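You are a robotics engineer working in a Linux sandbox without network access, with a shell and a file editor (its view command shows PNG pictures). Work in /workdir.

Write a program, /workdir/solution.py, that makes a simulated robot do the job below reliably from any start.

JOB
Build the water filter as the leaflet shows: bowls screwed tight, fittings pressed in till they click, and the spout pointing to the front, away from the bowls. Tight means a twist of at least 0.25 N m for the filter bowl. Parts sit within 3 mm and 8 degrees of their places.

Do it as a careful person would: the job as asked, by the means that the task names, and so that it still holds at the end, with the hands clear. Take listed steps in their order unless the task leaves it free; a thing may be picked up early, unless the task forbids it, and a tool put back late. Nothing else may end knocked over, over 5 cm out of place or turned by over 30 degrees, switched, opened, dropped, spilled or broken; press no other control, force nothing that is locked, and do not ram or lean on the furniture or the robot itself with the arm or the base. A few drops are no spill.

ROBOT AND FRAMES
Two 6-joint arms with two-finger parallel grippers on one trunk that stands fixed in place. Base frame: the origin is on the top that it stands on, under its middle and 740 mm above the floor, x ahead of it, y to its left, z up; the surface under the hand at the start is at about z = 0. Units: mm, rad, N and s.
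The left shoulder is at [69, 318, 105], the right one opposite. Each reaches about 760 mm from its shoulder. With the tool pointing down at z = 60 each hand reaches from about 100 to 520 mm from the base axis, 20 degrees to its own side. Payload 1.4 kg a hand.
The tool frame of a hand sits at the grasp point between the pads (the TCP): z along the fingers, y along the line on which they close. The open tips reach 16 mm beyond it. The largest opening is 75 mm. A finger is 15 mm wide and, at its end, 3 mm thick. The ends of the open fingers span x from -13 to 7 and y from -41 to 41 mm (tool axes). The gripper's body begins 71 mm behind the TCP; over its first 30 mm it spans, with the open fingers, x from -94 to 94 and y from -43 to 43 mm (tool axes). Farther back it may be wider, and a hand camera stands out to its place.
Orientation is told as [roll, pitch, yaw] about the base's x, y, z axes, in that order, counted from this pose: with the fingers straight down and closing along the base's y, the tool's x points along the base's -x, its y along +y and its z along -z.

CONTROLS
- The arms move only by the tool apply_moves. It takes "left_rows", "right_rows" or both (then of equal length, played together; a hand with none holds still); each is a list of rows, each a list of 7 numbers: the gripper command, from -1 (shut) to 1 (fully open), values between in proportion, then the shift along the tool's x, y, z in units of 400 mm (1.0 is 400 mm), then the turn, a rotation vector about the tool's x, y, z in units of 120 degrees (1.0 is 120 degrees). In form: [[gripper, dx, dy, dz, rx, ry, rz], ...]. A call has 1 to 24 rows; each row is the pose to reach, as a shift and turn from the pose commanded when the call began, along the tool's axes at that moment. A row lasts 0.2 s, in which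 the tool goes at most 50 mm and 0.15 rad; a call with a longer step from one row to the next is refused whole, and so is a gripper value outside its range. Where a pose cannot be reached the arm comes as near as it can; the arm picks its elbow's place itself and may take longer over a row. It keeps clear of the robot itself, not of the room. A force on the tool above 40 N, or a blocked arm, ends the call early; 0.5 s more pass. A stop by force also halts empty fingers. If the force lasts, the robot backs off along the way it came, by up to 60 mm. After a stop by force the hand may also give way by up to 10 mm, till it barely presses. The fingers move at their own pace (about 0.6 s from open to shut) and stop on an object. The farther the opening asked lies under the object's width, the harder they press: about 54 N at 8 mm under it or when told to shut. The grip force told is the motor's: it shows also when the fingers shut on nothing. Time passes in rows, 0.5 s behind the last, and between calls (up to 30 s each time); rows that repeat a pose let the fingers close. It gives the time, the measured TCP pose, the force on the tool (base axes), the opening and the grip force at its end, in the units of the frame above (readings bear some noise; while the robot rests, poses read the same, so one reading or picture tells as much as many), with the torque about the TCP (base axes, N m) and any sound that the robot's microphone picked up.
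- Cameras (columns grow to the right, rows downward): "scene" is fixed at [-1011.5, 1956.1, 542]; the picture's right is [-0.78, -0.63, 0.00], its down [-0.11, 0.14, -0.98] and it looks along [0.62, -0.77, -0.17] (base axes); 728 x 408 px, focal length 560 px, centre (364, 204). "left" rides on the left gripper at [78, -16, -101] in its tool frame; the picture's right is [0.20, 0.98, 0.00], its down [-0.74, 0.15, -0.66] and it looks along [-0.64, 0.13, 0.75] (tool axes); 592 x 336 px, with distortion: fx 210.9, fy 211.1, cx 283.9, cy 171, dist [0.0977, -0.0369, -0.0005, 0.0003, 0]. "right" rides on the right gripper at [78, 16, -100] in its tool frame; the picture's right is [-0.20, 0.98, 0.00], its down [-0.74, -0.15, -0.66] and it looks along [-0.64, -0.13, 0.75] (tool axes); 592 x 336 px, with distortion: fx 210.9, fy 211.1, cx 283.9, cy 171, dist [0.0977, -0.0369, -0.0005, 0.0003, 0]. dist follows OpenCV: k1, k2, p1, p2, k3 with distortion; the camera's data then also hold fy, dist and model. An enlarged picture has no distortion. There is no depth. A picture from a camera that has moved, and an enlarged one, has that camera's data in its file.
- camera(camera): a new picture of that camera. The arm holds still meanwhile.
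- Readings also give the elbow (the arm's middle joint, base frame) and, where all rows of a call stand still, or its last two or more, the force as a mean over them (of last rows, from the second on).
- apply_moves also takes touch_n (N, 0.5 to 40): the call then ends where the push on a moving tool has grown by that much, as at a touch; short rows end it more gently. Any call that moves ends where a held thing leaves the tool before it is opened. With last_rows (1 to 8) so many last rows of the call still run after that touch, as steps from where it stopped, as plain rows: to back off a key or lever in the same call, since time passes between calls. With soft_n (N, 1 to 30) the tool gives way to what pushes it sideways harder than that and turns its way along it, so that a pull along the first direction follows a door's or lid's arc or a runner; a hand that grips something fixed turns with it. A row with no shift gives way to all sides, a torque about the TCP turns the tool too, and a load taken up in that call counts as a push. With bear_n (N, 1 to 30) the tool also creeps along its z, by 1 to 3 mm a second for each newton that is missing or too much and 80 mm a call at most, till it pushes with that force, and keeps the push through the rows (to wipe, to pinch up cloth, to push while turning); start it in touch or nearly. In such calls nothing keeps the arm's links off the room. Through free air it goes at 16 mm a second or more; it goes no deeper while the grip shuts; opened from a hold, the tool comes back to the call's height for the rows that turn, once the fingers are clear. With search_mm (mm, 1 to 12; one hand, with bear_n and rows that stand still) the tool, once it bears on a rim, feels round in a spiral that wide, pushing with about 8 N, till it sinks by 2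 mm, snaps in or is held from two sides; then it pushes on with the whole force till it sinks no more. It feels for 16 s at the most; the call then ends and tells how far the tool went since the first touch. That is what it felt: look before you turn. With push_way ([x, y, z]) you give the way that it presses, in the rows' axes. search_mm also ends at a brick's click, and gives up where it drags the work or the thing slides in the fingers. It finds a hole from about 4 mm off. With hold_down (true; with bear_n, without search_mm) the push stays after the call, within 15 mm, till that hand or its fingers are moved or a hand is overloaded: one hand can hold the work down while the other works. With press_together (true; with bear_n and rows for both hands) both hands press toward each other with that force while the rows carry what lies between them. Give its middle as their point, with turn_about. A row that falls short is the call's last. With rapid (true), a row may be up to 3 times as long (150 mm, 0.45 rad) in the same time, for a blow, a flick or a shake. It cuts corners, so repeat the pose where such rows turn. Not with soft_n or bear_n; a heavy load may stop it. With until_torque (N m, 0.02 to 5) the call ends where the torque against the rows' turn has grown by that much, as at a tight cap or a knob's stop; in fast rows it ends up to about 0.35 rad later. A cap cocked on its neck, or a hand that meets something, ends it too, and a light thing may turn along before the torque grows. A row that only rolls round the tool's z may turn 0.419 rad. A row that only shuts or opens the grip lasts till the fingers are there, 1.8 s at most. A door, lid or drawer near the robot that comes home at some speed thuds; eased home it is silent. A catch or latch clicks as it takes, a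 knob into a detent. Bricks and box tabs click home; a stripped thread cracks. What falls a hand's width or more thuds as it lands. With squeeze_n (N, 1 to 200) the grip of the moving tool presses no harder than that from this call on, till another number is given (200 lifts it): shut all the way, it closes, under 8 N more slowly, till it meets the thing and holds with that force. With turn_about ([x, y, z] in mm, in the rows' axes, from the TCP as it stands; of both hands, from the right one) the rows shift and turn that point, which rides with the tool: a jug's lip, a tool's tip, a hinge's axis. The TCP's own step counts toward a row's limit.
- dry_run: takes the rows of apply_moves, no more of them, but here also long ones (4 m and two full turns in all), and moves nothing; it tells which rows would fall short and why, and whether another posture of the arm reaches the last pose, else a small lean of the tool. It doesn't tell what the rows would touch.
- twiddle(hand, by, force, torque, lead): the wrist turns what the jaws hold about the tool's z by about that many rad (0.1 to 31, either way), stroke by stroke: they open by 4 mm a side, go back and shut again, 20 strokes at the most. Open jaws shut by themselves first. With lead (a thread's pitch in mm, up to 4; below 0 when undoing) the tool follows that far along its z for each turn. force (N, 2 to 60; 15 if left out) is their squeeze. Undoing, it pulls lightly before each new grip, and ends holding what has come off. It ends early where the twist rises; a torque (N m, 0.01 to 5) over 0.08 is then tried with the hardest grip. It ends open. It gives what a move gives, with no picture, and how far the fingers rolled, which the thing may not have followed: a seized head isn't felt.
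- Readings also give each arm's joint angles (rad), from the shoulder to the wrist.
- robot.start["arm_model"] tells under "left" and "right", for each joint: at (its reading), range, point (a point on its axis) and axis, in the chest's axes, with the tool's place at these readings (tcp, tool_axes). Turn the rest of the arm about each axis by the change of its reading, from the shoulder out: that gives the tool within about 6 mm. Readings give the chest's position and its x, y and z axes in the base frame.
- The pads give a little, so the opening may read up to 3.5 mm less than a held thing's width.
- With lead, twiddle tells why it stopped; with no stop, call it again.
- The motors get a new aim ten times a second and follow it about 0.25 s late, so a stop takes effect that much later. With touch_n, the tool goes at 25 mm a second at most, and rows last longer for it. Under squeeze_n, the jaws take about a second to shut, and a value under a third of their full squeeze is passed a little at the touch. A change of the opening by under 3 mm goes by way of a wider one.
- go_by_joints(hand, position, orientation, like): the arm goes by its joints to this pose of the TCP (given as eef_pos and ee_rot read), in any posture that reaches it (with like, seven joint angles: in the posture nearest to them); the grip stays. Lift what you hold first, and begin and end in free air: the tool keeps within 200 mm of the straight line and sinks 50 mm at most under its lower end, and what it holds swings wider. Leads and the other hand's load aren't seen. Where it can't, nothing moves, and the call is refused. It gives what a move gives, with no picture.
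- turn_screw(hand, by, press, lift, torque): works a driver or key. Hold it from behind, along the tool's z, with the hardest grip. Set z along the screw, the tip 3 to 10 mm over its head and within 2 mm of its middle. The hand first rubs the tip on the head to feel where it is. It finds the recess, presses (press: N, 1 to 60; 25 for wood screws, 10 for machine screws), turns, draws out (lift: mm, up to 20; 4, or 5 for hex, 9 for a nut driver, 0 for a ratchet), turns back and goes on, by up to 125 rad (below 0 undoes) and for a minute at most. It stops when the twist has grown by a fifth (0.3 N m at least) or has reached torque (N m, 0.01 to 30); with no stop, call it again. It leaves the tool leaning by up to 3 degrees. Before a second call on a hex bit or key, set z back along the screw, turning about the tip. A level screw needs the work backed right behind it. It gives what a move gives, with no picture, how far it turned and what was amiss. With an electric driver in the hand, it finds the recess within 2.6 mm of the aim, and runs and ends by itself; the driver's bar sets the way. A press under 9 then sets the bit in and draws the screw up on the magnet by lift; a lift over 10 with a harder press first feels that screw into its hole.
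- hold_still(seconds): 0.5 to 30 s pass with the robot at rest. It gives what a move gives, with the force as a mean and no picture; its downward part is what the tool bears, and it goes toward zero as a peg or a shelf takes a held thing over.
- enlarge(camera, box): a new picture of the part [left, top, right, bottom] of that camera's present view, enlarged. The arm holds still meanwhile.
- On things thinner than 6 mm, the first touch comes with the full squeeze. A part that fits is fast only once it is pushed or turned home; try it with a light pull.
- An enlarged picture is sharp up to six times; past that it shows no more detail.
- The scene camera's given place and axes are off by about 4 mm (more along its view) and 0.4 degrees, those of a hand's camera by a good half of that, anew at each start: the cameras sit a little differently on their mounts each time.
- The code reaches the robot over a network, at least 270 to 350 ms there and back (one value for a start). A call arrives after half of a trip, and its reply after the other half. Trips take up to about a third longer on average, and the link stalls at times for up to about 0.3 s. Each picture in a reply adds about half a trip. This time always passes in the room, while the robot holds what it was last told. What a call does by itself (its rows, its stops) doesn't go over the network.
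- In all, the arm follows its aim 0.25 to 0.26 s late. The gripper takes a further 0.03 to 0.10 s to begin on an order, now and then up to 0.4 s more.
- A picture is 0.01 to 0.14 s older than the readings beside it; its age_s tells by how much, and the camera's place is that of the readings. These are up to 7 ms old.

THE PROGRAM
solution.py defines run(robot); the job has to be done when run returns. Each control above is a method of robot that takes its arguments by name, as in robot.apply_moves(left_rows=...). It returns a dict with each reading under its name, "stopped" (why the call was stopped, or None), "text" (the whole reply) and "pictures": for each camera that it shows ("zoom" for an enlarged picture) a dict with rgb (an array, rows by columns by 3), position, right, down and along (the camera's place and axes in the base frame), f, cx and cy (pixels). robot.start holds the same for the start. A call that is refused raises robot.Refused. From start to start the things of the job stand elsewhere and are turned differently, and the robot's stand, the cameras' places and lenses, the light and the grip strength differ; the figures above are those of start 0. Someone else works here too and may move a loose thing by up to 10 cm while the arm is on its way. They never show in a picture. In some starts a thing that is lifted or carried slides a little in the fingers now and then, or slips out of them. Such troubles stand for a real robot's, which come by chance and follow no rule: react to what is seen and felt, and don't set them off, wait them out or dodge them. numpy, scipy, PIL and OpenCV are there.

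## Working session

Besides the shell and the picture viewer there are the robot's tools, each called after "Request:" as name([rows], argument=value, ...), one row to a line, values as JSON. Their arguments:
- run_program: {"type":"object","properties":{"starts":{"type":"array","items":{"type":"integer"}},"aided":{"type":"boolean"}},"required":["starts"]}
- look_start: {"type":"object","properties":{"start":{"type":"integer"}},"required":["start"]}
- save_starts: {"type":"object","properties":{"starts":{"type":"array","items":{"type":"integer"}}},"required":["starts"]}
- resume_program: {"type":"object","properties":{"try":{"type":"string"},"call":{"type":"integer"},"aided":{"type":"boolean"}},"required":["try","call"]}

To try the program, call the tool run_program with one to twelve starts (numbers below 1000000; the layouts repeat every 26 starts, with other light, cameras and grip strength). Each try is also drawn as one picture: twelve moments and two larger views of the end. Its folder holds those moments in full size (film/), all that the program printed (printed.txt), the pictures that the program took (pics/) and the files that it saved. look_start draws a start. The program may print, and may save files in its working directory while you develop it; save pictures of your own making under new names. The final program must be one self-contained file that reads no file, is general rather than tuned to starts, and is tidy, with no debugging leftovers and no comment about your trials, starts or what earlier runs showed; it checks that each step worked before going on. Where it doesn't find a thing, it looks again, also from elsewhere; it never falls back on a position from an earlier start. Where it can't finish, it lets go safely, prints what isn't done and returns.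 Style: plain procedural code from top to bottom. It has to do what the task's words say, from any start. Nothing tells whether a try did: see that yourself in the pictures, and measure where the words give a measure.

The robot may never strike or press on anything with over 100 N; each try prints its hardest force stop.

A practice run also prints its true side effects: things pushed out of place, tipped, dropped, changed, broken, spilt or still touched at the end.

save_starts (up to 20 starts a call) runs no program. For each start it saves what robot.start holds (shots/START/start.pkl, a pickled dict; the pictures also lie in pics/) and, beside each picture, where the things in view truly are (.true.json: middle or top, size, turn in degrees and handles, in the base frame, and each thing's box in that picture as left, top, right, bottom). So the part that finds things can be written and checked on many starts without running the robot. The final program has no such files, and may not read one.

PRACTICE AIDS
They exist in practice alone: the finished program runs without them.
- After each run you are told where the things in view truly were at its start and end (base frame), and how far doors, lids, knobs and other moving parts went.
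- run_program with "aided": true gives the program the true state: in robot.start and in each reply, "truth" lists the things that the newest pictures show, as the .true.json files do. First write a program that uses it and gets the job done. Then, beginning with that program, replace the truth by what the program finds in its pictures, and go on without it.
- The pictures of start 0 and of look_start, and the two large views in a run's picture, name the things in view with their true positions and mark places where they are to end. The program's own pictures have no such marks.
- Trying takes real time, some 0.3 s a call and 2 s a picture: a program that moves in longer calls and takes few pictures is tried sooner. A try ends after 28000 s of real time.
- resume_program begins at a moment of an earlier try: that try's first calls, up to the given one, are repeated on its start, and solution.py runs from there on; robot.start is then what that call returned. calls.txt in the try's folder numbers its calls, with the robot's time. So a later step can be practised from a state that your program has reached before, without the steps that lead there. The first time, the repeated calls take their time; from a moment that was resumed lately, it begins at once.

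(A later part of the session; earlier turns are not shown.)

```bash
cd /workdir && cat src/f_see.py src/g_survey.py
```

```text
# ---------------------------------------------------------------- pictures

def camera_pose(picture):
    u, _, v = np.linalg.svd(np.stack([picture["right"], picture["down"], picture["along"]], 1))
    return pose(u @ v, picture["position"])


def lens(picture, squared):
    k = picture.get("dist", (0, 0))
    squared = np.minimum(squared, 3.2)
    return 1 + k[0] * squared + k[1] * squared ** 2


def to_pixels(view, points):
    """Points in the camera's frame to columns and rows."""
    flat = points[..., :2] / np.maximum(points[..., 2:], 1e-3)
    flat = flat * lens(view, (flat ** 2).sum(-1, keepdims=True))
    return flat * [view["f"], view.get("fy", view["f"])] + [view["cx"] - 0.5, view["cy"] - 0.5]


def to_rays(view, pixels):
    bent = (pixels - [view["cx"] - 0.5, view["cy"] - 0.5]) / [view["f"], view.get("fy", view["f"])]
    flat = bent
    for _ in range(10):
        flat = bent / lens(view, (flat ** 2).sum(-1, keepdims=True))
    return unit(np.concatenate([flat, np.ones_like(flat[..., :1])], -1))


def pick(image, pixels, outside=0):
    """The image's values at any array of pixel places."""
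    flat = np.clip(pixels.reshape(-1, 2), -9, 9999).astype(np.float32)
    padded = np.pad(flat, ((0, 512 - len(flat) % 512), (0, 0))).reshape(-1, 512, 2)
    values = cv2.remap(image, padded, None, cv2.INTER_LINEAR, borderValue=(outside,) * 4)
    return values.reshape(-1, *image.shape[2:])[:len(flat)].reshape(pixels.shape[:-1] + image.shape[2:])


def view_camera(view):
    """The true pose of the camera that took a picture, by the present calibration."""
    hand = view["hand"]
    return tool_at(hand, true_joints(ARMS[hand]["error"], view["read"])) @ camera_mount(hand)


def open_pixels(view, hand, opening, shape):
    """1 where the hand's own fingers and palm don't hide the room."""
    mask = np.ones(shape, np.float32)
    outline = np.array([(7, 3, 16), (-3, 3, 16), (7, 8, -10), (-27, 8, -10), (7, 23, -60), (-52, 16, -38)])
    finger = np.vstack([outline, outline * [1, 0, 1]]) + [0, opening / 2, 0]
    palm = np.array(list(itertools.product((-95, 7), (-62, 62), (-58, -72))))
    for points in (finger, finger * [1, -1, 1], palm):
        pixels = to_pixels(view, place(inv(camera_mount(hand)), points))
        cv2.fillConvexPoly(mask, cv2.convexHull(np.clip(pixels, -9999, 9999).astype(np.int32)), 0)
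    return cv2.erode(mask, np.ones((2 * int(view["f"] / 130) + 1,) * 2))


def take_view(hand, points=None):
    """A picture from a hand's camera; with points (base frame), one enlarged around them."""
    arm, robot = ARMS[hand], WORLD["robot"]
    if points is None:
        picture = robot.camera(camera=hand)["pictures"][hand]
    else:
        pixels = to_pixels(arm["lens"], place(inv(tool_now(hand) @ camera_mount(hand)), points))
        size = np.array(arm["lens"]["rgb"].shape[1::-1])
        low, high = np.clip(pixels.min(0) - 14, 0, size), np.clip(pixels.max(0) + 14, 0, size)
        half = size * np.clip(((high - low) / size).max(), 0.25, 1) / 2
        middle = np.clip((low + high) / 2, half, size - half)
        box = [int(round(value)) for value in np.r_[middle - half, middle + half]]
        picture = robot.enlarge(camera=hand, box=box)["pictures"]["zoom"]
    read = solve_joints(hand, camera_pose(picture) @ inv(arm["mount"]))
    view = dict(picture, hand=hand, opening=arm["width"],
                read=(arm["read"] if np.isnan(read).any() else read) + arm["play"])
    return prepare(view)


def prepare(view):
    """Adds to a picture its unhidden part, the tones in which edges are sought, and its balanced colours."""
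    rgb = cv2.GaussianBlur(view["rgb"].astype(np.float32), (0, 0), 0.7) + 2
    view["open"] = open_pixels(view, view["hand"], view["opening"], rgb.shape[:2])
    light = np.log(rgb + 23)
    grey = light.mean(2, keepdims=True)
    view["tone"] = 0.6 * grey + 1.2 * (light - grey)
    pale = (view["open"] > 0) & (rgb.min(2) > 0.72 * rgb.max(2)) & (rgb[..., 1] < 1.1 * rgb[..., ::2].max(2))
    view["balanced"] = rgb / (np.median(rgb[pale], 0) if pale.sum() > 500 else 140)
    return view


# ---------------------------------------------------------------- fitting outlines

def is_inside(body, points):
    r, z, outer, inner = np.hypot(points[..., 0], points[..., 1]), points[..., 2], body["outer"], body["inner"]
    inside = (z > outer[0, 1] + 0.2) & (z < outer[-1, 1] - 0.2) & (r < np.interp(z, outer[:, 1], outer[:, 0]) - 0.2)
    return inside & (r > np.interp(z, inner[:, 1], inner[:, 0]) + 0.2) if len(inner) else inside


def lathe_edges(body, eye, step):
    """Points and directions of a lathe's circles, and of its sides as seen from the eye."""
    points, directions = [np.zeros((0, 3))], [np.zeros((0, 3))]
    for r, z in body["circles"]:
        a = np.linspace(0, 2 * np.pi, int(np.clip(2 * np.pi * r / step, 8, 100)), endpoint=False)
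        points.append(np.stack([r * np.cos(a), r * np.sin(a), 0 * a + z], 1))
        directions.append(np.stack([-np.sin(a), np.cos(a), 0 * a], 1))
    for (r0, z0), (r1, z1) in zip(body["outer"], body["outer"][1:]):
        cosine = (r0 + (r1 - r0) / (z1 - z0) * (eye[2] - z0)) / np.hypot(eye[0], eye[1])
        if z1 - z0 >= 4 and abs(cosine) < 1:
            count = int(np.clip((z1 - z0) / step, 2, 60))
            for a in np.arctan2(eye[1], eye[0]) + np.array([1, -1]) * np.arccos(cosine):
                start, end = (np.array([r * np.cos(a), r * np.sin(a), z]) for r, z in ((r0, z0), (r1, z1)))
                points.append(start + (np.arange(count)[:, None] + 0.5) / count * (end - start))
                directions.append(np.tile(unit(end - start), (count, 1)))
    return np.vstack(points), np.vstack(directions)


def outline(shape, eye, focal):
    """The edges of a shape that it doesn't hide itself, about four pixels apart, in the shape's frame."""
    points, directions = [], []
    for body, at in shape:
        local = place(inv(at), eye)
        p, d = lathe_edges(body, local, max(1.0, 4 * np.linalg.norm(local) / focal))
        points.append(place(at, p))
        directions.append(d @ at[:3, :3].T)
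    points, directions = np.vstack(points), np.vstack(directions)
    rays = points[:, None] + unit(eye - points)[:, None] * np.r_[0.7, 1.5:15:1.5, 15:120:5][:, None]
    shown = np.ones(len(points), bool)
    for body, at in shape:
        shown &= ~is_inside(body, place(inv(at), rays)).any(1)
    return points[shown], directions[shown]


def in_sight(points, eye, obstacles):
    rays = points[:, None] + (eye - points)[:, None] * np.linspace(0.02, 0.9, 28)[:, None]
    shown = np.ones(len(points), bool)
    for obstacle in obstacles:
        shown &= distances(rays, obstacle).min(1) > 0
    return shown


def find_edges(view, pixels, normals, spread):
    """Along each normal, the offset of the best edge near the pixel, and how distinct it is (0 to 1)."""
    reach = int(2.5 * spread) + 3
    steps = np.arange(-reach, reach + 0.1, 0.5)
    lines = pixels[:, None] + normals[:, None] * steps[:, None]
    along = (normals[:, ::-1] * [1, -1])[:, None]
    tones = pick(view["tone"], np.clip(np.array([lines - along, lines, lines + along]), 0,
                                       np.array(view["tone"].shape[1::-1]) - 1)).mean(0)
    slope = np.linalg.norm(tones[:, 2:] - tones[:, :-2], axis=2)
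    inner, steps = slope[:, 1:-1], steps[2:-2]
    distinct = np.where((inner >= slope[:, :-2]) & (inner > slope[:, 2:]), inner ** 2 / (inner ** 2 + 0.04 ** 2), 0)
    best = (distinct * np.sqrt(inner) * np.exp(-0.5 * (steps / spread) ** 2)).argmax(1)
    a, b, c = (slope[np.arange(len(best)), best + k] for k in range(3))
    between = np.clip(0.25 * (a - c) / np.minimum(a - 2 * b + c, -1e-6), -0.25, 0.25)
    return steps[best] + between, distinct[np.arange(len(best)), best]


def fit(views, shape, guess, doubt, search=3.0, hiders=()):
    """Moves a shape from its guessed pose till its edges lie on the pictures' edges. The doubt is the guess's
    spread along and about its own axes, search the distance in mm over which an edge is sought.
    Gives the pose, the share of edges found, their number, and the weight of the measurement."""
    cameras = [view_camera(view) for view in views]
    six, prior, samples = np.zeros(6), np.diag(1 / np.square(doubt)), []
    for turn, share in enumerate((1, 0.8, 0.6, 0.45, 0.3, 0.15, 0, 0)):
        frame = guess @ from_six(six)
        if turn % 4 == 0:
            samples = []
            for view, camera in zip(views, cameras):
                points, directions = outline(shape, place(inv(frame), camera[:3, 3]), view["f"])
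                seen = pick(view["open"], to_pixels(view, place(inv(camera) @ frame, points))) > 0.99
                seen[seen] = in_sight(place(frame, points[seen]), camera[:3, 3], hiders)
                if seen.sum() >= 6:
                    samples.append((view, inv(camera), points[seen], directions[seen]))
            if not samples:
                return {"pose": guess, "score": 0.0, "count": 0, "weight": np.zeros((6, 6))}
        rows = []
        for view, to_camera, points, directions in samples:
            local = place(to_camera @ frame, points)
            pixels = to_pixels(view, local)
            normals = unit(to_pixels(view, place(to_camera @ frame, points + 0.1 * directions)) - pixels + 1e-9)
            normals = normals[:, ::-1] * [1, -1]
            scale = view["f"] / np.linalg.norm(local, axis=1).mean()
            least = max(1.0, 0.35 * scale)
            spread = least + share * max(search * scale - least, 0)
            offsets, distinct = find_edges(view, pixels, normals, spread)
            pulls = np.stack([((to_pixels(view, place(to_camera @ frame, points + 0.01 * e)) - pixels) * normals).sum(1)
                              for e in np.eye(3)], 1) / 0.01
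            rows.append(np.c_[np.c_[pulls, np.cross(points, pulls), offsets] / spread, distinct])
        slopes, offsets, distinct = (np.vstack(rows)[:, k] for k in (slice(6), 6, 7))
        change = np.zeros(6)
        for _ in range(4):
            weights = distinct / (1 + 4 * (offsets - slopes @ change) ** 2)
            weight = slopes.T @ (slopes * weights[:, None])
            change = np.linalg.solve(weight + prior, slopes.T @ (weights * offsets) - prior @ six)
        six = to_six(from_six(six) @ from_six(change))
    found = distinct * (np.abs(offsets - slopes @ change) < 0.8)
    return {"pose": guess @ from_six(six), "score": found.mean(), "count": len(found), "weight": weight}


# ---------------------------------------------------------------- colours

# Hue, its tolerance, and the least saturation.
TINTS = {"red": (0, 13, 0.45), "orange": (24, 11, 0.52), "blue": (217, 17, 0.42), "wood": (22, 12, 0.3),
         "yellow": (46, 10, 0.42), "purple": (272, 25, 0.25)}


def colour_map(balanced, colour):
    """How well each pixel has a colour (0 to 1), in a picture where the table's grey is 1."""
    hue, strength, value = cv2.split(cv2.cvtColor(balanced, cv2.COLOR_RGB2HSV))

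    def over(x, limit, soft):
        return np.clip((x - limit) / soft + 0.5, 0, 1)
    if colour == "black":
        return over(-value, -0.6, 0.15) * over(-strength, -0.35, 0.1)
    if colour == "white":
        return over(value, 1.1, 0.2) * over(-strength, -0.2, 0.1)
    if colour == "chrome":
        return over(value, 0.55, 0.2) * over(-strength, -0.35, 0.2)
    middle, width, least = TINTS[colour]
    return over(-np.abs((hue - middle + 180) % 360 - 180), -width, 4) * over(strength, least, 0.1) * (value > 0.15)


# ---------------------------------------------------------------- calibration on the base

def colour_spots(view, colour, height):
    """Where the small blobs of a colour would be if they were at this height."""
    mask = (colour_map(view["balanced"], colour) * view["open"] > 0.5).astype(np.uint8)
    _, _, stats, middles = cv2.connectedComponentsWithStats(mask)
    camera = view_camera(view)
    rays = to_rays(view, middles[1:]) @ camera[:3, :3].T
    far = (height - camera[2, 3]) / np.minimum(rays[:, 2], -1e-3)
    size = np.sqrt(stats[1:, 4]) * far / view["f"]
    return (camera[:3, 3] + far[:, None] * rays)[(size > 11) & (size < 45) & (far < 700)]


def sight_base(view, hiders=()):
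    """Finds the base in one picture from its orange, blue and red ports, wherever it stands."""
    spots = [colour_spots(view, colour, PORT_TOP - 5) for colour in ("orange", "blue", "red")]
    guesses, span = [], PORTS[2][0] - PORTS[0][0]
    for orange, blue, red in itertools.product(*spots):
        wrong = np.linalg.norm(orange + red - 2 * blue) + 0.5 * abs(np.linalg.norm(red - orange) - span)
        if wrong < 45:
            guesses.append((wrong, orange, blue, red))
    best, eye = None, view_camera(view)[:3, 3]
    for _, *found in sorted(guesses, key=lambda guess: guess[0])[:3]:
        orange, _, red = found = eye + (np.array(found) - eye) * span / np.linalg.norm(found[2] - found[0])
        guess = (pose(place=found.mean(0)) @ about(2, np.arctan2(*(red - orange)[1::-1]))
                 @ shift(-PORTS[1][0], -PORTS[1][1], 5 - PORT_TOP))
        for tilt in (0, -0.07, 0.07):
            line = shift(0, PORTS[1][1], PORT_TOP - 5)
            result = fit([view], BASE, guess @ line @ about(0, tilt) @ inv(line), (15, 15, 15, 0.1, 0.1, 0.1), 6, hiders)
            result = fit([view], BASE, result["pose"], (15, 15, 15, 0.1, 0.1, 0.1), 2, hiders)
            if result["count"] > 80 and result["score"] > (best["score"] if best else 0.55):
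                best = result
            if best and best["score"] > 0.7:
                return best
    return best


def calibrate():
    """Finds the arms' errors and the base's place that best explain all sightings of the base. In the
    middle of an arm's range, with the tool pointing down, its readings of place are nearly true."""
    count, base = len(ERROR_SPREAD), WORLD["base"]
    x = np.r_[ARMS["left"]["error"], ARMS["right"]["error"], base[:2, 3], np.arctan2(base[1, 0], base[0, 0])]
    prior = np.diag(np.r_[ERROR_SPREAD, ERROR_SPREAD, 1e6, 1e6, 1e3] ** -2)
    terms = [(hand, None, None, np.eye(3) / 2.5 ** 2) for hand in SIDE]
    for view, seen, weight in WORLD["sightings"]:
        spread = inv(weight + 1e-6 * np.eye(6)) + np.diag(np.r_[[0.5] * 3, [0.1 * DEG] * 3] ** 2)
        terms.append((view["hand"], view, inv(seen), inv(spread)))

    def adopt(x):
        ARMS["left"]["error"], ARMS["right"]["error"] = x[:count], x[count:-3]
        WORLD["base"] = shift(x[-3], x[-2], 0) @ about(2, x[-1])

    def mismatch(x, hand, view, unseen):
        adopt(x)
        if view is None:
            return (tool_at(hand, true_joints(ARMS[hand]["error"], HOME)) - links(hand, HOME)[-1])[:3, 3]
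        return to_six(unseen @ inv(view_camera(view)) @ WORLD["base"])

    for turn in range(5):
        matrix, vector = prior.copy(), -prior @ x
        for *term, weight in terms:
            residual = mismatch(x, *term)
            first = 0 if term[0] == "left" else count
            slopes = np.zeros((len(residual), len(x)))
            for k in [*range(first, first + count), -3, -2, -1]:
                slopes[:, k] = (mismatch(x + 1e-5 * np.eye(len(x))[k], *term) - residual) / 1e-5
            weight = weight / (1 + (turn > 1) * residual @ weight @ residual / 20)
            matrix += slopes.T @ weight @ slopes
            vector -= slopes.T @ weight @ residual
        x = x + np.linalg.solve(matrix, vector)
    adopt(x)


def add_sighting(view):
    """Adds a picture to the calibration if the base shows in it, sharpened by an enlarged one."""
    result = sight_base(view)
    if result is None and sum(v["hand"] == view["hand"] for v, _, _ in WORLD["sightings"]) >= 3:
        result = fit([view], BASE, WORLD["base"], (5, 5, 5, 0.015, 0.015, 0.015), 5)
        result = result if result["score"] > 0.6 and result["count"] > 60 else None
    if result is None:
        return
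    marks = place(result["pose"], [(x + dx, y + dy, z) for x, y in PORTS + HEADS
                                   for dx, dy, z in ((-15, -15, DECK), (15, 15, DECK), (0, 0, PEG_TOP))])
    zoom = take_view(view["hand"], marks)
    sharper = fit([zoom], BASE, result["pose"], (5, 5, 5, 0.03, 0.03, 0.03), 2)
    if sharper["score"] > 0.5:
        view, result = zoom, sharper
    if WORLD["base"] is None:
        WORLD["base"] = result["pose"]
    WORLD["sightings"].append((view, inv(view_camera(view)) @ result["pose"], result["weight"]))
    calibrate()


# ---------------------------------------------------------------- looking round

TABLE = np.array(list(itertools.product(np.arange(30, 600, 40), np.arange(-250, 640, 40), [20.0])))


def look_outs(hand):
    """Postures, high above everything, from which the hand's camera looks down."""
    q = RANDOM.uniform([-1.7, -0.7, 0.6, 0.3, -0.9, -1.95], [1.7, 0.9, 2.0, 1.42, 0.9, 1.95], (30000, 6))
    tools = tool_at(hand, q)
    tips = place(tools, [(0, 40, 16), (0, -40, 16), (-94, 60, -52), (-94, -60, -52), (90, 0, -95)])
    lowest = tips[..., 2].min(1)
    keep = ((lowest > 180) & (lowest < 290) & (tips[..., 0].max(1) < 530) & (tips[..., 0].min(1) > 40)
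            & (tips[..., 1].max(1) < 680) & (tips[..., 1].min(1) > -380) & ((tools @ [-0.35, 0, 0.93, 0])[:, 2] < -0.6))
    q = q[keep][:1200]
    return q[clearance(hand, q, FULL_OPENING, robot_obstacles(hand) + thing_obstacles(), load_balls(hand)) > 30]


def sight_quality(hand, q, points):
    """For each posture and point, how well the camera would see it (0 to 1), and the direction of sight."""
    arm = ARMS[hand]
    cameras = tool_at(hand, q) @ camera_mount(hand)
    local = place(inv(cameras), points)
    shown = cv2.erode(open_pixels(arm["lens"], hand, arm["width"], arm["lens"]["rgb"].shape[:2]),
                      np.ones((25, 25)), borderValue=0)
    rays = unit(points - cameras[:, None, :3, 3])
    return (pick(shown, to_pixels(arm["lens"], local)) * np.clip(350 / np.linalg.norm(local, axis=-1), 0, 1) ** 2
            * np.clip(-rays[..., 2] / 0.8, 0, 1) ** 2), rays


def survey_arm(hand, seen):
    """Takes pictures till the arm is calibrated and has covered its side of the table."""
    pool, visited, views = look_outs(hand), [], []
    own = np.clip(1 + SIDE[hand] * (TABLE[:, 1] - 50) / 200, 0.05, 1)
    for turn in range(16):
        quality, _ = sight_quality(hand, pool, TABLE)
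        gain = quality @ (own * 0.4 ** seen)
        sightings = sum(view["hand"] == hand for view, _, _ in WORLD["sightings"])
        if sightings >= 6 and gain.max() < 8:
            break
        worth = gain / gain.max()
        if WORLD["base"] is None:
            worth = quality @ (0.4 ** seen * (np.abs(TABLE[:, 0] - 380) < 100) * (np.abs(TABLE[:, 1] - 200) < 260))
        elif sightings < 6:
            marks = place(WORLD["base"], [(*spot, PORT_TOP) for spot in PORTS + HEADS])
            sight = sight_quality(hand, pool, marks)[0]
            worth = (0.5 + worth) * np.sqrt(sight[:, :3].min(1) * sight.mean(1))
        if visited:
            worth = worth * np.clip(np.linalg.norm(pool[:, None] - visited, axis=-1).min(1), 0, 1.2)
        cost = np.abs(pool - joints_now(hand)).max(1)
        visited.append(pool[(worth / (1 + 0.1 * cost)).argmax()])
        travel(hand, visited[-1])
        views.append(take_view(hand))
        add_sighting(views[-1])
        seen += sight_quality(hand, joints_now(hand)[None], TABLE)[0][0]
    return views
```

```bash
cd /workdir && cat src/h_find.py src/i_plan.py src/z_run.py; cat dev/common.py dev/survey.py; cat D.py; ls dev runs
```

```text
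# ---------------------------------------------------------------- finding things
# The pictures are laid onto level planes. What really is at a plane's height comes out sharp there.

CELL = 2.0
LYING = about(1, np.pi / 2)
# The ways in which each kind can rest: its pose over the spot, and in how many headings to try it.
RESTS = {
    "knob": [(pose(), 1), (shift(0, 0, 33) @ DOWN, 1), (shift(-22, 0, 13) @ LYING, 24)],
    "nipple": [(pose(), 1), (shift(0, 0, 46) @ DOWN, 1), (shift(-23, 0, 11.5) @ LYING @ about(1, 4 * DEG), 24)],
    "ring": [(shift(0, 0, z), 1) for z in (20, 8, 0)],
    "cartridge": [(pose(), 1), (shift(-42, 0, 18) @ LYING, 36)],
    "bowl": [(pose(), 1), (shift(0, 0, 107) @ DOWN, 1), (shift(-53, 0, 27.3) @ LYING, 36)],
    "spout": [(shift(0, 0, 7), 24)] + [(shift(-65, 0, 15) @ about(1, 94.5 * DEG) @ about(2, a), 48) for a in (0, np.pi)],
}


def chart(views, low, high):
    """An area of the table, with the pictures that show it."""
    xs, ys = (np.arange(a, b, CELL) for a, b in zip(low, high))
    return {"views": [(view, view_camera(view)) for view in views], "planes": {},
            "spots": np.stack(np.meshgrid(xs, ys, indexing="ij"), -1)}


def lay_out(area, points):
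    """At a grid of points: the edges that the pictures agree on (as doubled angles), and their mean colour."""
    edges, colour, total = 0, 0, 0.03
    for view, camera in area["views"]:
        local = place(inv(camera), points).astype(np.float32)
        far, pixels = np.linalg.norm(local, axis=-1), to_pixels(view, local)
        weight = (cv2.erode(pick(view["open"], pixels), np.ones((3, 3))) * (local[..., 2] > 30)
                  * np.clip(300 / far, 0, 1) ** 2 * np.clip((camera[2, 3] - points[..., 2]) / far, 0, 1) ** 3)[..., None]
        tone = pick(view["tone"], pixels)
        dx, dy = cv2.Sobel(tone, -1, 0, 1) / 8, cv2.Sobel(tone, -1, 1, 0) / 8
        doubled = np.stack([(dx * dx - dy * dy).sum(2), 2 * (dx * dy).sum(2)], -1)
        edges = edges + weight * doubled / (np.linalg.norm(doubled, axis=-1, keepdims=True) + 0.06 ** 2)
        colour, total = colour + weight * pick(view["balanced"], pixels), total + weight
    return (edges / total).astype(np.float32), ((colour + 0.03) / total).astype(np.float32)


def level(area, height, what):
    """One layer of the plane at a height: a colour's map, or a component (0, 1) of the edges."""
    height, planes = 6.5 * round(height / 6.5), area["planes"]
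    if height not in planes:
        edges, colour = lay_out(area, np.insert(area["spots"], 2, height, axis=-1))
        planes[height] = {0: edges[..., 0].copy(), 1: edges[..., 1].copy(), "rgb": colour}
    if what not in planes[height]:
        planes[height][what] = colour_map(planes[height]["rgb"], what)
    return planes[height][what]


def gather(area, points, what, weights):
    """For each spot, the weighted mean of a layer at these points round it."""
    size = area["spots"].shape[:2]
    total = np.zeros(size, np.float32)
    for (x, y, z), weight in zip(points, weights):
        to, source = zip(*((slice(max(-k, 0), n - max(k, 0)), slice(max(k, 0), n + min(k, 0)))
                           for k, n in zip((round(x / CELL), round(y / CELL)), size)))
        total[to] += np.float32(weight / len(points)) * level(area, z, what)[source]
    return total


def thin_out(count, most):
    return np.unique(np.linspace(0, count - 1, most).astype(int))


def top_marks(shape):
    """Seen from above: points and directions of a shape's edges, and points on its surface."""
    points, directions = outline(shape, np.array([0.1, 0, 3000]), 4000)
    keep = np.abs(directions[:, 2]) < 0.7
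    keep = np.nonzero(keep)[0][thin_out(keep.sum(), 60)]
    axes = [np.arange(points[:, k].min(), points[:, k].max(), 1.5) for k in (0, 1)] + [np.arange(145, -1, -2.0)]
    grid = np.stack(np.meshgrid(*axes, indexing="ij"), -1)
    inside = np.any([is_inside(body, place(inv(at), grid)) for body, at in shape], 0)
    i, j = np.nonzero(ndimage.binary_erosion(inside.any(2), np.ones((2, 2))))
    surface = grid[i, j, inside[i, j].argmax(1)]
    return points[keep], directions[keep], surface[thin_out(len(surface), 24)]


def candidates(area, kind, colour, floor=0.0):
    """The best matches for a part, in every way that it can rest: (score, pose), best first."""
    found = []
    for rest, headings in RESTS[kind]:
        rest = shift(0, 0, floor) @ rest
        points, directions, surface = top_marks(moved(rest, SHAPES[kind]))
        lengthwise = np.abs(directions[:, 0]) > np.abs(directions[:, 1])
        best, best_turn = 0, 0
        for turn in np.arange(headings) * 2 * np.pi / headings:
            score = gather(area, place(about(2, turn), surface), colour, np.ones(len(surface)))
            for group in (lengthwise, ~lengthwise):
                turned = place(about(2, turn), points[group])
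                doubled = 2 * (np.arctan2(directions[group, 1], directions[group, 0]) + turn)
                agreement = gather(area, turned, 0, -np.cos(doubled)) + gather(area, turned, 1, -np.sin(doubled))
                score *= np.sqrt(np.maximum(agreement, 0))
            best, best_turn = np.maximum(best, score), np.where(score > best, turn, best_turn)
        for i, j in zip(*np.nonzero((best == ndimage.maximum_filter(best, 11)) & (best > 0.08))):
            found.append((best[i, j], shift(*area["spots"][i, j], 0) @ about(2, best_turn[i, j]) @ rest))
    return sorted(found, key=lambda match: -match[0])


def middle_of(kind, frame):
    return place(frame, np.mean([HULLS[kind][0][0], HULLS[kind][-1][1]], 0))


def fit_part(views, kind, frame, doubt, search=3.0, hiders=()):
    """As fit, with the doubt along and about the room's axes, round the part's middle."""
    middle = pose(place=middle_of(kind, frame))
    result = fit(views, moved(inv(middle) @ frame, SHAPES[kind]), middle, doubt, search, hiders)
    return dict(result, pose=result["pose"] @ inv(middle) @ frame)


def best_views(area, point, count=5):
    worth = []
    for view, camera in area["views"]:
        local = place(inv(camera), point + 15 * np.vstack([np.eye(3), -np.eye(3)]))
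        worth.append(pick(view["open"], to_pixels(view, local)).mean() * view["f"] / np.linalg.norm(local[0]))
    return [area["views"][k][0] for k in np.argsort(worth)[::-1][:count] if worth[k] > 0.3 * max(worth)]


def is_free(kind, frame, others, slack):
    """Whether a part at this pose would leave the other things their room."""
    balls = part_balls(kind, frame)
    return all((distances(balls[:, :3], obstacle) - balls[:, 3]).min() > -slack for obstacle in others)


def solid_things(skip=None):
    """The base and what is on it, the loose parts, and the robot's feet."""
    out = feet_obstacles() + base_obstacles()
    for part in WORLD["loose"]:
        if part is not skip:
            middle = middle_of(part["kind"], part["pose"])
            out += part_rods(part["kind"], part["pose"])
            out += [rod(middle - [0, 0, 30], middle + [0, 0, 10], 27.5)] * (part["kind"] == "ring")
    return out


def best_match(area, kind, colour, matches, others):
    """Of the matches that stand free, the one whose outline fits best: (worth, pose)."""
    best = (0.0, None)
    free = (match for match in matches if is_free(kind, match[1], others, 5))
    for score, frame in itertools.islice(free, 8):
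        if score > 1.3 * best[0]:
            result = fit_part(best_views(area, middle_of(kind, frame)), kind, frame, (4, 4, 2, 0.02, 0.02, 0.15))
            worth = score * result["score"] * (1 if frame[2, 2] > 0.9 else 0.9)
            best = max(best, (worth, result["pose"]), key=lambda match: match[0])
    return best


def find_racks(area):
    """Wooden boards and the pegs that stand in them, as blocks."""
    blocks = []
    for colour, heights, top, least in (("wood", (13,), 18, 500), ("yellow", (26, 59), 96, 8), ("purple", (33, 85), 117, 8)):
        mask = np.min([level(area, height, colour) for height in heights], 0) > 0.5
        count, labels = cv2.connectedComponents(ndimage.binary_opening(mask, np.ones((3, 3))).astype(np.uint8))
        for spots in (area["spots"][labels == k] for k in range(1, count)):
            if len(spots) >= least:
                (x, y), size, angle = cv2.minAreaRect(spots.astype(np.float32))
                half = (max(size[0] / 2, 9), max(size[1] / 2, 9), top)
                blocks.append(block(shift(x, y, 0) @ about(2, angle * DEG), half))
    return blocks


def find_leaflets(area):
    """The leaflets lean back on their stands: their print comes out sharp on the right sloping plane."""
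    slope, width, feet = about(1, 30 * DEG), 430, np.arange(450, 640, 8)
    up, across = np.meshgrid(np.arange(10, 170, 3.0), np.arange(-750, 750, 3.0), indexing="ij")
    sheet = place(slope, np.stack([0 * up, across, up], -1))
    sharp = np.array([(lay_out(area, sheet + [x, 0, 0])[0] ** 2).sum(-1).mean(0) for x in feet])
    sharp = ndimage.uniform_filter1d(sharp, width // 3, axis=1, mode="constant")
    blocks, least = [], 0.3 * sharp.max()
    while sharp.max() > least:
        i, j = np.unravel_index(sharp.argmax(), sharp.shape)
        blocks.append(block(shift(feet[i], across[0, j], 0) @ slope @ shift(60, 0, 155), (62, width / 2 + 5, 165)))
        sharp[:, np.abs(across[0] - across[0, j]) < width + 40] = 0
    return blocks


def take_stock(views):
    """Enters the fixtures and every part that the pictures show."""
    area = chart(views, (-40, -340), (660, 700))
    matches = {}
    for _, kind, colour, _ in sorted(STEPS, key=lambda step: ("bowl", "cartridge", "ring", "knob", "nipple", "spout").index(step[1])):
        if (kind, colour) not in matches:
            matches[kind, colour] = candidates(area, kind, colour)
        worth, frame = best_match(area, kind, colour, matches[kind, colour], solid_things())
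        if worth > 0.06:
            WORLD["loose"].append({"kind": kind, "colour": colour, "pose": frame, "worth": worth})
    WORLD["fixtures"] = [fixture for fixture in find_racks(area) + find_leaflets(area) if fixture[1][2] < 20
                         or all(is_free(part["kind"], part["pose"], [fixture], 8) for part in WORLD["loose"])]


# ---------------------------------------------------------------- choosing grasps
# The fingers close square to a part's axis. A grasp is a grip, a lean about the closing line and a
# spin about the part's axis.

# Height of the pinch on the axis, the pinch's x and z in the tool's frame, and how good that grip is.
GRIPS = {"knob": [(23, 0, 5, 1), (24, 1, 9, 0.8)],
         "nipple": [(34, 0, 7, 1), (33, 1, 10.5, 0.8)],
         "ring": [(2.2, 2, 11, 1), (2.2, 2, 13.5, 0.6)],
         "cartridge": [(66, -1, 0, 1), (72, 0, 4, 0.8), (45, 0, 3, 0.7)],
         "bowl": [(76, -1, 0, 1), (90, -1, 0, 0.8), (55, 0, 0, 0.7)],
         "spout": [(98, -1, 2, 1), (80, 0, 6, 0.8), (75, 1, 10, 0.7)]}
WIDTH = {"knob": 26, "nipple": 16, "ring": 55, "cartridge": 36, "bowl": 54, "spout": 12}
BEST_LEAN = {"knob": 20, "nipple": 20, "ring": 20, "cartridge": 20, "bowl": 35, "spout": 20}
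# How far over its seat a part hangs clear.
RISE = {"knob": 20, "nipple": 20, "ring": 46, "cartridge": 28, "bowl": 106, "spout": 20}
LEANS = np.arange(-175, 181, 7.5) * DEG
SPINS = np.arange(0, 360, 10) * DEG
BACK_OFF = 65
GAP = 17


def grasps(kind):
    """Tool poses in the part's frame, by grip, lean and spin."""
    return np.array([about(2, SPINS) @ (shift(0, 0, height) @ about(1, -LEANS) @ DOWN @ shift(-x, 0, -z))[:, None]
                     for height, x, z, _ in GRIPS[kind]])


def rate(hand, kind, tools, rise, obstacles):
    """How well (0 to 1) the open hand can come to each tool pose, and rise from it."""
    flat = tools.reshape(-1, 4, 4)
    worth = np.zeros(len(flat))
    down = np.nonzero(flat[:, 2, 2] < -0.2)[0]
    path = ([flat[down] @ shift(0, 0, -BACK_OFF * share) for share in (0, 0.25, 0.6, 1)]
            + [shift(0, 0, rise * share) @ flat[down] for share in (0.5, 1)])
    q = joints_for(hand, np.array(path))
    room = joint_room(hand, q).min(0)
    good = np.nonzero((room > 0.04) & (np.abs(q - q[0]).max((0, 2)) < 0.9))[0]
    least = np.full(len(good), 16.0)
    for waypoint in q:
        if len(good):
            least = np.minimum(least, clearance(hand, waypoint[good], WIDTH[kind] + GAP, obstacles, limit=16))
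            good, least = good[least > 2], least[least > 2]
    worth[down[good]] = np.sqrt(np.clip(room[good] / 0.3, 0, 1) * (least - 2) / 14)
    return worth.reshape(tools.shape[:-2])


def station_obstacles(part, frame):
    """What the hand has to avoid while it takes or leaves a part at a pose."""
    return thing_obstacles(part, 7) + feet_obstacles() + part_rods(part["kind"], frame, 5)


def station_worth(hand, part, frame, rise):
    return rate(hand, part["kind"], frame @ grasps(part["kind"]), rise, station_obstacles(part, frame))


def join(kind, at_start, at_end, end_upright):
    """The worth of each grasp for a move from one station to another."""
    at_end = at_end if kind == "spout" else at_end.max(2, keepdims=True)
    lean = np.exp(-0.5 * ((LEANS / DEG - BEST_LEAN[kind]) / 45) ** 2) if end_upright else np.ones(len(LEANS))
    return at_start * at_end * lean[:, None] * np.array([grip[3] for grip in GRIPS[kind]])[:, None, None]


def direct_plan(part, start, at_seat):
    """The best hand and grasp that take a part from a pose to its seat: (worth, hand, start pose, grasp)."""
    kind, best = part["kind"], (0.0, None, start, None)
    both_ways = kind == "cartridge" and abs(start[2, 2]) < 0.5
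    for frame in [start] + [start @ shift(0, 0, 85) @ DOWN] * bool(both_ways):
        for hand in (hand for hand in SIDE if at_seat[hand].any()):
            worth = join(kind, station_worth(hand, part, frame, 25), at_seat[hand], True)
            if worth.max() > best[0]:
                best = (worth.max(), hand, frame, grasps(kind)[np.unravel_index(worth.argmax(), worth.shape)])
    return best


def begin(robot):
    """Takes stock of the arms and raises both from the table."""
    WORLD.update(robot=robot, base=None, fitted=[], loose=[], sightings=[], heard="",
                 fixtures=[block(shift(300, 100, 0), (400, 700, 145)), block(shift(700, 100, 0), (130, 700, 300))])
    for hand in SIDE:
        ARMS[hand] = {"error": np.zeros(len(ERROR_SPREAD)), "play": np.zeros(6), "way": np.zeros(6, int),
                      "lag": np.array([-FRICTION, FRICTION]), "grip": 1.0, "held": None, "lost": True,
                      "lens": robot.start["pictures"][hand]}
    take_readings(robot.start)
    for hand, arm in ARMS.items():
        arm["order"] = arm["read"].copy()
        arm["mount"] = inv(tool_now(hand)) @ camera_pose(arm["lens"])
    for hand in SIDE:
        tool, heading = tool_now(hand), about(2, ARMS[hand]["read"][0])
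        lean = heading @ about(1, -28 * DEG) @ inv(heading)
        glide(hand, pose((lean @ tool)[:3, :3], tool[:3, 3] + [0, 0, 95]), 25)
        renew_order(hand)
import pickle,time,json,glob,os,sys
np.set_printoptions(precision=1,suppress=True,linewidth=170)
def slim(v): return {k:x for k,x in v.items() if k not in('tone','open','colours','balanced')}
def truth_of(start):
    T={}
    for f in glob.glob(f'/workdir/shots/{start%26}/pics/*.true.json'):
        j=json.load(open(f))['things']
        for t in j: T[(t['name'],tuple(t.get('centre',t.get('top',[0]))))]=t
    return list(T.values())
def load_survey(path,robot=None):
    d=pickle.load(open(path,'rb'))
    ARMS.update(d['arms'])
    WORLD.update(robot=robot,base=d['base'],fitted=[],loose=[],heard='',sightings=d['sightings'],
                 fixtures=[block(shift(300, 100, 0), (400, 700, 145)), block(shift(700, 100, 0), (130, 700, 300))])
    return [prepare(v) for v in d['views']]
def true_to_mine(start):
    b=[t for t in truth_of(start) if t['name']=='filter base'][0]
    return WORLD['base']@inv(shift(*b['centre'][:2],0)@about(2,b['yaw']*DEG))
def overlay(view,shape,frame,img=None,scale=1,colour=(255,255,0)):
    cam=view_camera(view)
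    img=cv2.resize(view['rgb'],None,fx=scale,fy=scale,interpolation=cv2.INTER_CUBIC) if img is None else img
    p,_=outline(shape,place(inv(frame),cam[:3,3]),view['f'])
    loc=place(inv(cam)@frame,p)
    for u,v in (to_pixels(view,loc[loc[:,2]>10])+0.5)*scale-0.5:
        if abs(u)<5000 and abs(v)<5000: cv2.circle(img,(int(u*16),int(v*16)),8,colour,-1,cv2.LINE_AA,4)
    return img
def save_grid(name,imgs,cols):
    h=max(i.shape[0] for i in imgs);w=max(i.shape[1] for i in imgs)
    out=np.zeros((h*((len(imgs)+cols-1)//cols),w*cols,3),np.uint8)
    for k,i in enumerate(imgs): out[k//cols*h:k//cols*h+i.shape[0],k%cols*w:k%cols*w+i.shape[1]]=i
    cv2.imwrite(name,out[...,::-1])
def draw_world(area=None,views=None,z=20):
    area=area or chart(views,(-40,-340),(660,700))
    level(area,z,0);img=np.clip(area['planes'][6.5*round(z/6.5)]['rgb']*140,0,255).astype(np.uint8)[::-1,::-1].copy()
    img=cv2.resize(img,None,fx=1.7,fy=1.7);x1,y1=area['spots'][-1,-1]
    for frame,half,rnd,_ in WORLD['fixtures']+solid_things():
        if rnd: P=np.array([(half[0]*np.cos(a),half[0]*np.sin(a),s*half[2]) for a in np.arange(16)*np.pi/8 for s in(-1,1)])
        else: P=np.array(list(itertools.product(*[(-h,h) for h in half])))
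        P=place(frame,P);px=np.c_[(y1-P[:,1]),(x1-P[:,0])]*1.7/CELL
        cv2.polylines(img,[cv2.convexHull(px.astype(np.int32))],True,(255,255,0) if rnd else (255,0,255),1)
    return img
def raw_edges(shape,eye,steps):
    P=[];Dd=[]
    for (body,at),st in zip(shape,steps):
        p,d=lathe_edges(body,place(inv(at),eye),st);P.append(place(at,p));Dd.append(d@at[:3,:3].T)
    return np.vstack(P),np.vstack(Dd)
def refine_shape(make,par,free,items,doubt,rounds=4,spread0=1.5):
    """items: [view, pose]"""
    for rnd in range(rounds):
        shape=make(**par);H=np.eye(len(free))*0.3;g=np.zeros(len(free));sc=[]
        for it in items:
            v=it[0];r=fit([v],shape,it[1],doubt,1.5);it[1]=r['pose'];sc.append(r['score'])
            if r['score']<0.3: continue
            cam=view_camera(v);F=inv(cam)@it[1];eye=inv(F)[:3,3]
            steps=[max(1.0,4*np.linalg.norm(place(inv(at),eye))/v['f']) for _,at in shape]
            p,d=raw_edges(shape,eye,steps)
            rays=p[:,None]+unit(eye-p)[:,None]*np.r_[0.7,1.5:15:1.5,15:120:5][:,None];k=pick(v['open'],to_pixels(v,place(F,p)))>.99
            for body,at in shape: k&=~is_inside(body,place(inv(at),rays)).any(1)
            px=to_pixels(v,place(F,p[k]));n=unit(to_pixels(v,place(F,p[k]+.1*d[k]))-px+1e-9)[:,::-1]*[1,-1]
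            s=v['f']/np.linalg.norm(place(F,p[k]),axis=1).mean();sp=max(1,(spread0 if rnd<2 else .5)*s*.5)
            off,dis=find_edges(v,px,n,sp)
            pulls=np.stack([((to_pixels(v,place(F,p[k]+.01*e))-px)*n).sum(1) for e in np.eye(3)],1)/.01
            A=np.c_[pulls,np.cross(p[k],pulls)];B=[]
            for name in free:
                p2=raw_edges(make(**dict(par,**{name:par[name]+1e-5})),eye,steps)[0]
                B.append(((p2[k]-p[k])*pulls).sum(1)/1e-5 if len(p2)==len(p) else 0*off)
            B=np.array(B).T;w=dis/(1+4*(off/sp)**2)/sp**2
            AA=A.T@(A*w[:,None])+np.diag(1/np.square(doubt));AB=A.T@(B*w[:,None])
            H+=B.T@(B*w[:,None])-AB.T@inv(AA)@AB;g+=B.T@(w*off)-AB.T@inv(AA)@(A.T@(w*off))
        for name,x in zip(free,np.linalg.solve(H,g)): par[name]+=1.3*x
        print('%.3f'%np.mean(sc),{k:round(float(par[k]),2) for k in free})
    print('  sd',np.sqrt(np.diag(inv(H))).round(2).tolist())
    return par
import pickle,time
np.set_printoptions(precision=1,suppress=True,linewidth=160)
def slim(v): return {k:x for k,x in v.items() if k not in('tone','open','colours')}
def run(robot):
    begin(robot)
    seen=np.zeros(len(TABLE));views=[]
    park('right')
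    for hand in SIDE:
        v=survey_arm(hand,seen);views+=v;park(hand)
    r=np.array([to_six(inv(s)@inv(view_camera(view))@WORLD['base'])/[1,1,1,DEG,DEG,DEG] for view,s,w in WORLD['sightings']])
    print(len(views),len(r),WORLD['base'][:2,3],np.sqrt((r**2).mean(0)))
    pickle.dump(dict(views=[slim(v) for v in views],arms=ARMS,base=WORLD['base'],seen=seen,sightings=[(slim(v),s,w) for v,s,w in WORLD['sightings']]),open('survey.pkl','wb'))
import glob as _g
for _f in sorted(_g.glob('/workdir/src/*.py'))+['/workdir/dev/common.py']:
    exec(compile(open(_f).read(),_f,'exec'))
dev:
close.py
common.py
survey.py

runs:
002_start1
004_start23
005_start12
006_start1
006_start2
007_start22
007_start9
008_start7
009_start7
010_start0
010_start1
011_start0
011_start1
011_start12
011_start14
011_start2
011_start22
011_start25
011_start3
011_start4
011_start9
012_start1
013_start1
```

View /workdir/start0/pics/000_scene.png

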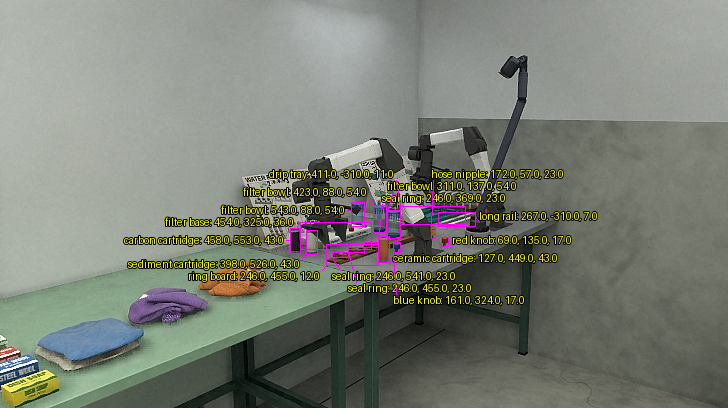

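```bash
cd /workdir; ls runs/013_start1 runs/011_start1 | head -60; cat dev/close.py; python3 -c "
import json,glob
for f in glob.glob('shots/1/pics/*scene*.true.json'):
    for t in json.load(open(f))['things']: print(t)
"
```

```text
runs/011_start1:
calls.txt
film
film.png
pics
printed.txt
solution.py
survey.pkl

runs/013_start1:
calls.txt
close.pkl
film
film.png
pics
printed.txt
solution.py
def run(robot):
    try:
        views=load_survey('/workdir/runs/011_start1/survey.pkl',robot)
    except Exception as e:
        print('cannot read',e);return
    take_readings(robot.start)
    M=WORLD['base']@inv(shift(450,97,0)@about(2,-84*DEG))
    WORLD['fixtures']=[block(shift(300, 100, 0), (400, 700, 135)), block(shift(700, 100, 0), (130, 700, 300))]
    out=[]
    for name,hand,c,r,h in [('spout','right',(238,-108),45,131),('nipple','right',(184,-25),14,46),('knob','right',(309,16),15,33),('bowl','right',(406,-180),30,107),('ring','left',(218,224),30,25),('black','left',(330,285),20,85),('white','left',(425,373),20,85)]:
        if name=='ring': park('right')
        p=place(M,[(*c,h/2)])
        q=RANDOM.uniform([-1.9,-0.9,0.5,-0.5,-1.4,-1.95],[1.9,1.3,2.6,1.45,1.4,1.95],(100000,6))
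        cam=tool_at(hand,q)@camera_mount(hand)
        loc=place(inv(cam),p)[:,0];d=np.linalg.norm(loc,axis=1)
        k=(d<360)&(loc[:,2]>0.8*d)&(loc[:,1]<0)
        q,cam,d=q[k],cam[k],d[k]
        k=clearance(hand,q,75,thing_obstacles()+robot_obstacles(hand))>20
        q,cam,d=q[k],cam[k],d[k]
        ray=unit(p-cam[:,:3,3]);done=[]
        pts=place(M,[(c[0]+a*r,c[1]+b*r,z) for a in(-1,1) for b in(-1,1) for z in(0,h)])
        ok=sight_quality(hand,q,pts)[0].min(1)>0
        for n in range(3):
            s=(ok+0.01)*(1.3+ray[:,2]*(1 if n<2 else -1))*200/d
            for o in done: s=s*np.clip(np.linalg.norm(ray-o,axis=1),0,1)
            i=s.argmax();done.append(ray[i]);travel(hand,q[i])
            out.append((name,slim(take_view(hand,pts))))
    pickle.dump(out,open('close.pkl','wb'))
{'name': 'filter base', 'centre': [450.0, 97.0, 36.0], 'size': [310.0, 120.0, 72.0], 'yaw': -84.0, 'tilt': 0, 'foot_top_z': [0.0, 72.0], 'box': [332, 210, 466, 277]}
{'name': 'seal ring', 'centre': [208.0, 310.0, 23.0], 'size': [55.0, 55.0, 5.0], 'yaw': 96.0, 'tilt': 0, 'foot_top_z': [20.0, 25.0], 'box': [223, 242, 254, 254]}
{'name': 'sediment cartridge', 'centre': [425.0, 373.0, 43.0], 'size': [36.0, 36.0, 85.0], 'yaw': 42.0, 'tilt': 0, 'foot_top_z': [0.0, 85.0], 'box': [303, 191, 321, 233]}
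{'name': 'seal ring', 'centre': [218.0, 224.0, 23.0], 'size': [55.0, 55.0, 5.0], 'yaw': 96.0, 'tilt': 0, 'foot_top_z': [20.0, 25.0], 'box': [253, 252, 285, 265]}
{'name': 'carbon cartridge', 'centre': [330.0, 285.0, 43.0], 'size': [36.0, 36.0, 85.0], 'yaw': -50.0, 'tilt': 0, 'foot_top_z': [0.0, 85.0], 'box': [290, 204, 311, 252]}
{'name': 'seal ring', 'centre': [227.0, 139.0, 23.0], 'size': [55.0, 55.0, 5.0], 'yaw': 96.0, 'tilt': 0, 'foot_top_z': [20.0, 25.0], 'box': [286, 262, 320, 277]}
{'name': 'ceramic cartridge', 'centre': [558.0, 303.0, 43.0], 'size': [36.0, 36.0, 85.0], 'yaw': 84.0, 'tilt': 0, 'foot_top_z': [0.0, 85.0], 'box': [370, 187, 387, 221]}
{'name': 'filter bowl', 'centre': [306.0, -191.0, 54.0], 'size': [55.0, 55.0, 107.0], 'yaw': 71.0, 'tilt': 0, 'foot_top_z': [0.0, 107.0]}
{'name': 'filter bowl', 'centre': [406.0, -180.0, 54.0], 'size': [55.0, 55.0, 107.0], 'yaw': 107.0, 'tilt': 0, 'foot_top_z': [0.0, 107.0], 'box': [524, 235, 561, 318]}
{'name': 'filter bowl', 'centre': [490.0, -134.0, 54.0], 'size': [55.0, 55.0, 107.0], 'yaw': 76.0, 'tilt': 0, 'foot_top_z': [0.0, 107.0], 'box': [526, 219, 561, 294]}
{'name': 'hose nipple', 'centre': [184.0, -25.0, 23.0], 'size': [21.0, 21.0, 46.0], 'yaw': 154.0, 'tilt': 0, 'foot_top_z': [0.0, 46.0], 'box': [341, 289, 357, 323]}
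{'name': 'blue knob', 'centre': [134.0, -100.0, 17.0], 'size': [26.0, 26.0, 33.0], 'yaw': 115.0, 'tilt': 0, 'foot_top_z': [0.0, 33.0], 'box': [347, 324, 369, 355]}
{'name': 'red knob', 'centre': [309.0, 16.0, 17.0], 'size': [26.0, 26.0, 33.0], 'yaw': 68.0, 'tilt': 0, 'foot_top_z': [0.0, 33.0], 'box': [383, 268, 400, 291]}
{'name': 'spout', 'centre': [238.0, -130.0, 73.0], 'size': [27.0, 72.0, 131.0], 'yaw': 0.0, 'tilt': 0, 'foot_top_z': [7.0, 139.0], 'box': [410, 234, 457, 321]}
{'name': 'corner post', 'centre': [410.0, -260.0, 50.0], 'size': [16.0, 16.0, 85.0], 'yaw': 90.0, 'tilt': 0, 'foot_top_z': [7.0, 92.0], 'box': [585, 263, 600, 316]}
{'name': 'glass peg', 'centre': [454.0, -260.0, 60.0], 'size': [17.0, 17.0, 106.0], 'yaw': 90.0, 'tilt': 0, 'foot_top_z': [7.0, 113.0], 'box': [599, 241, 618, 307]}
```

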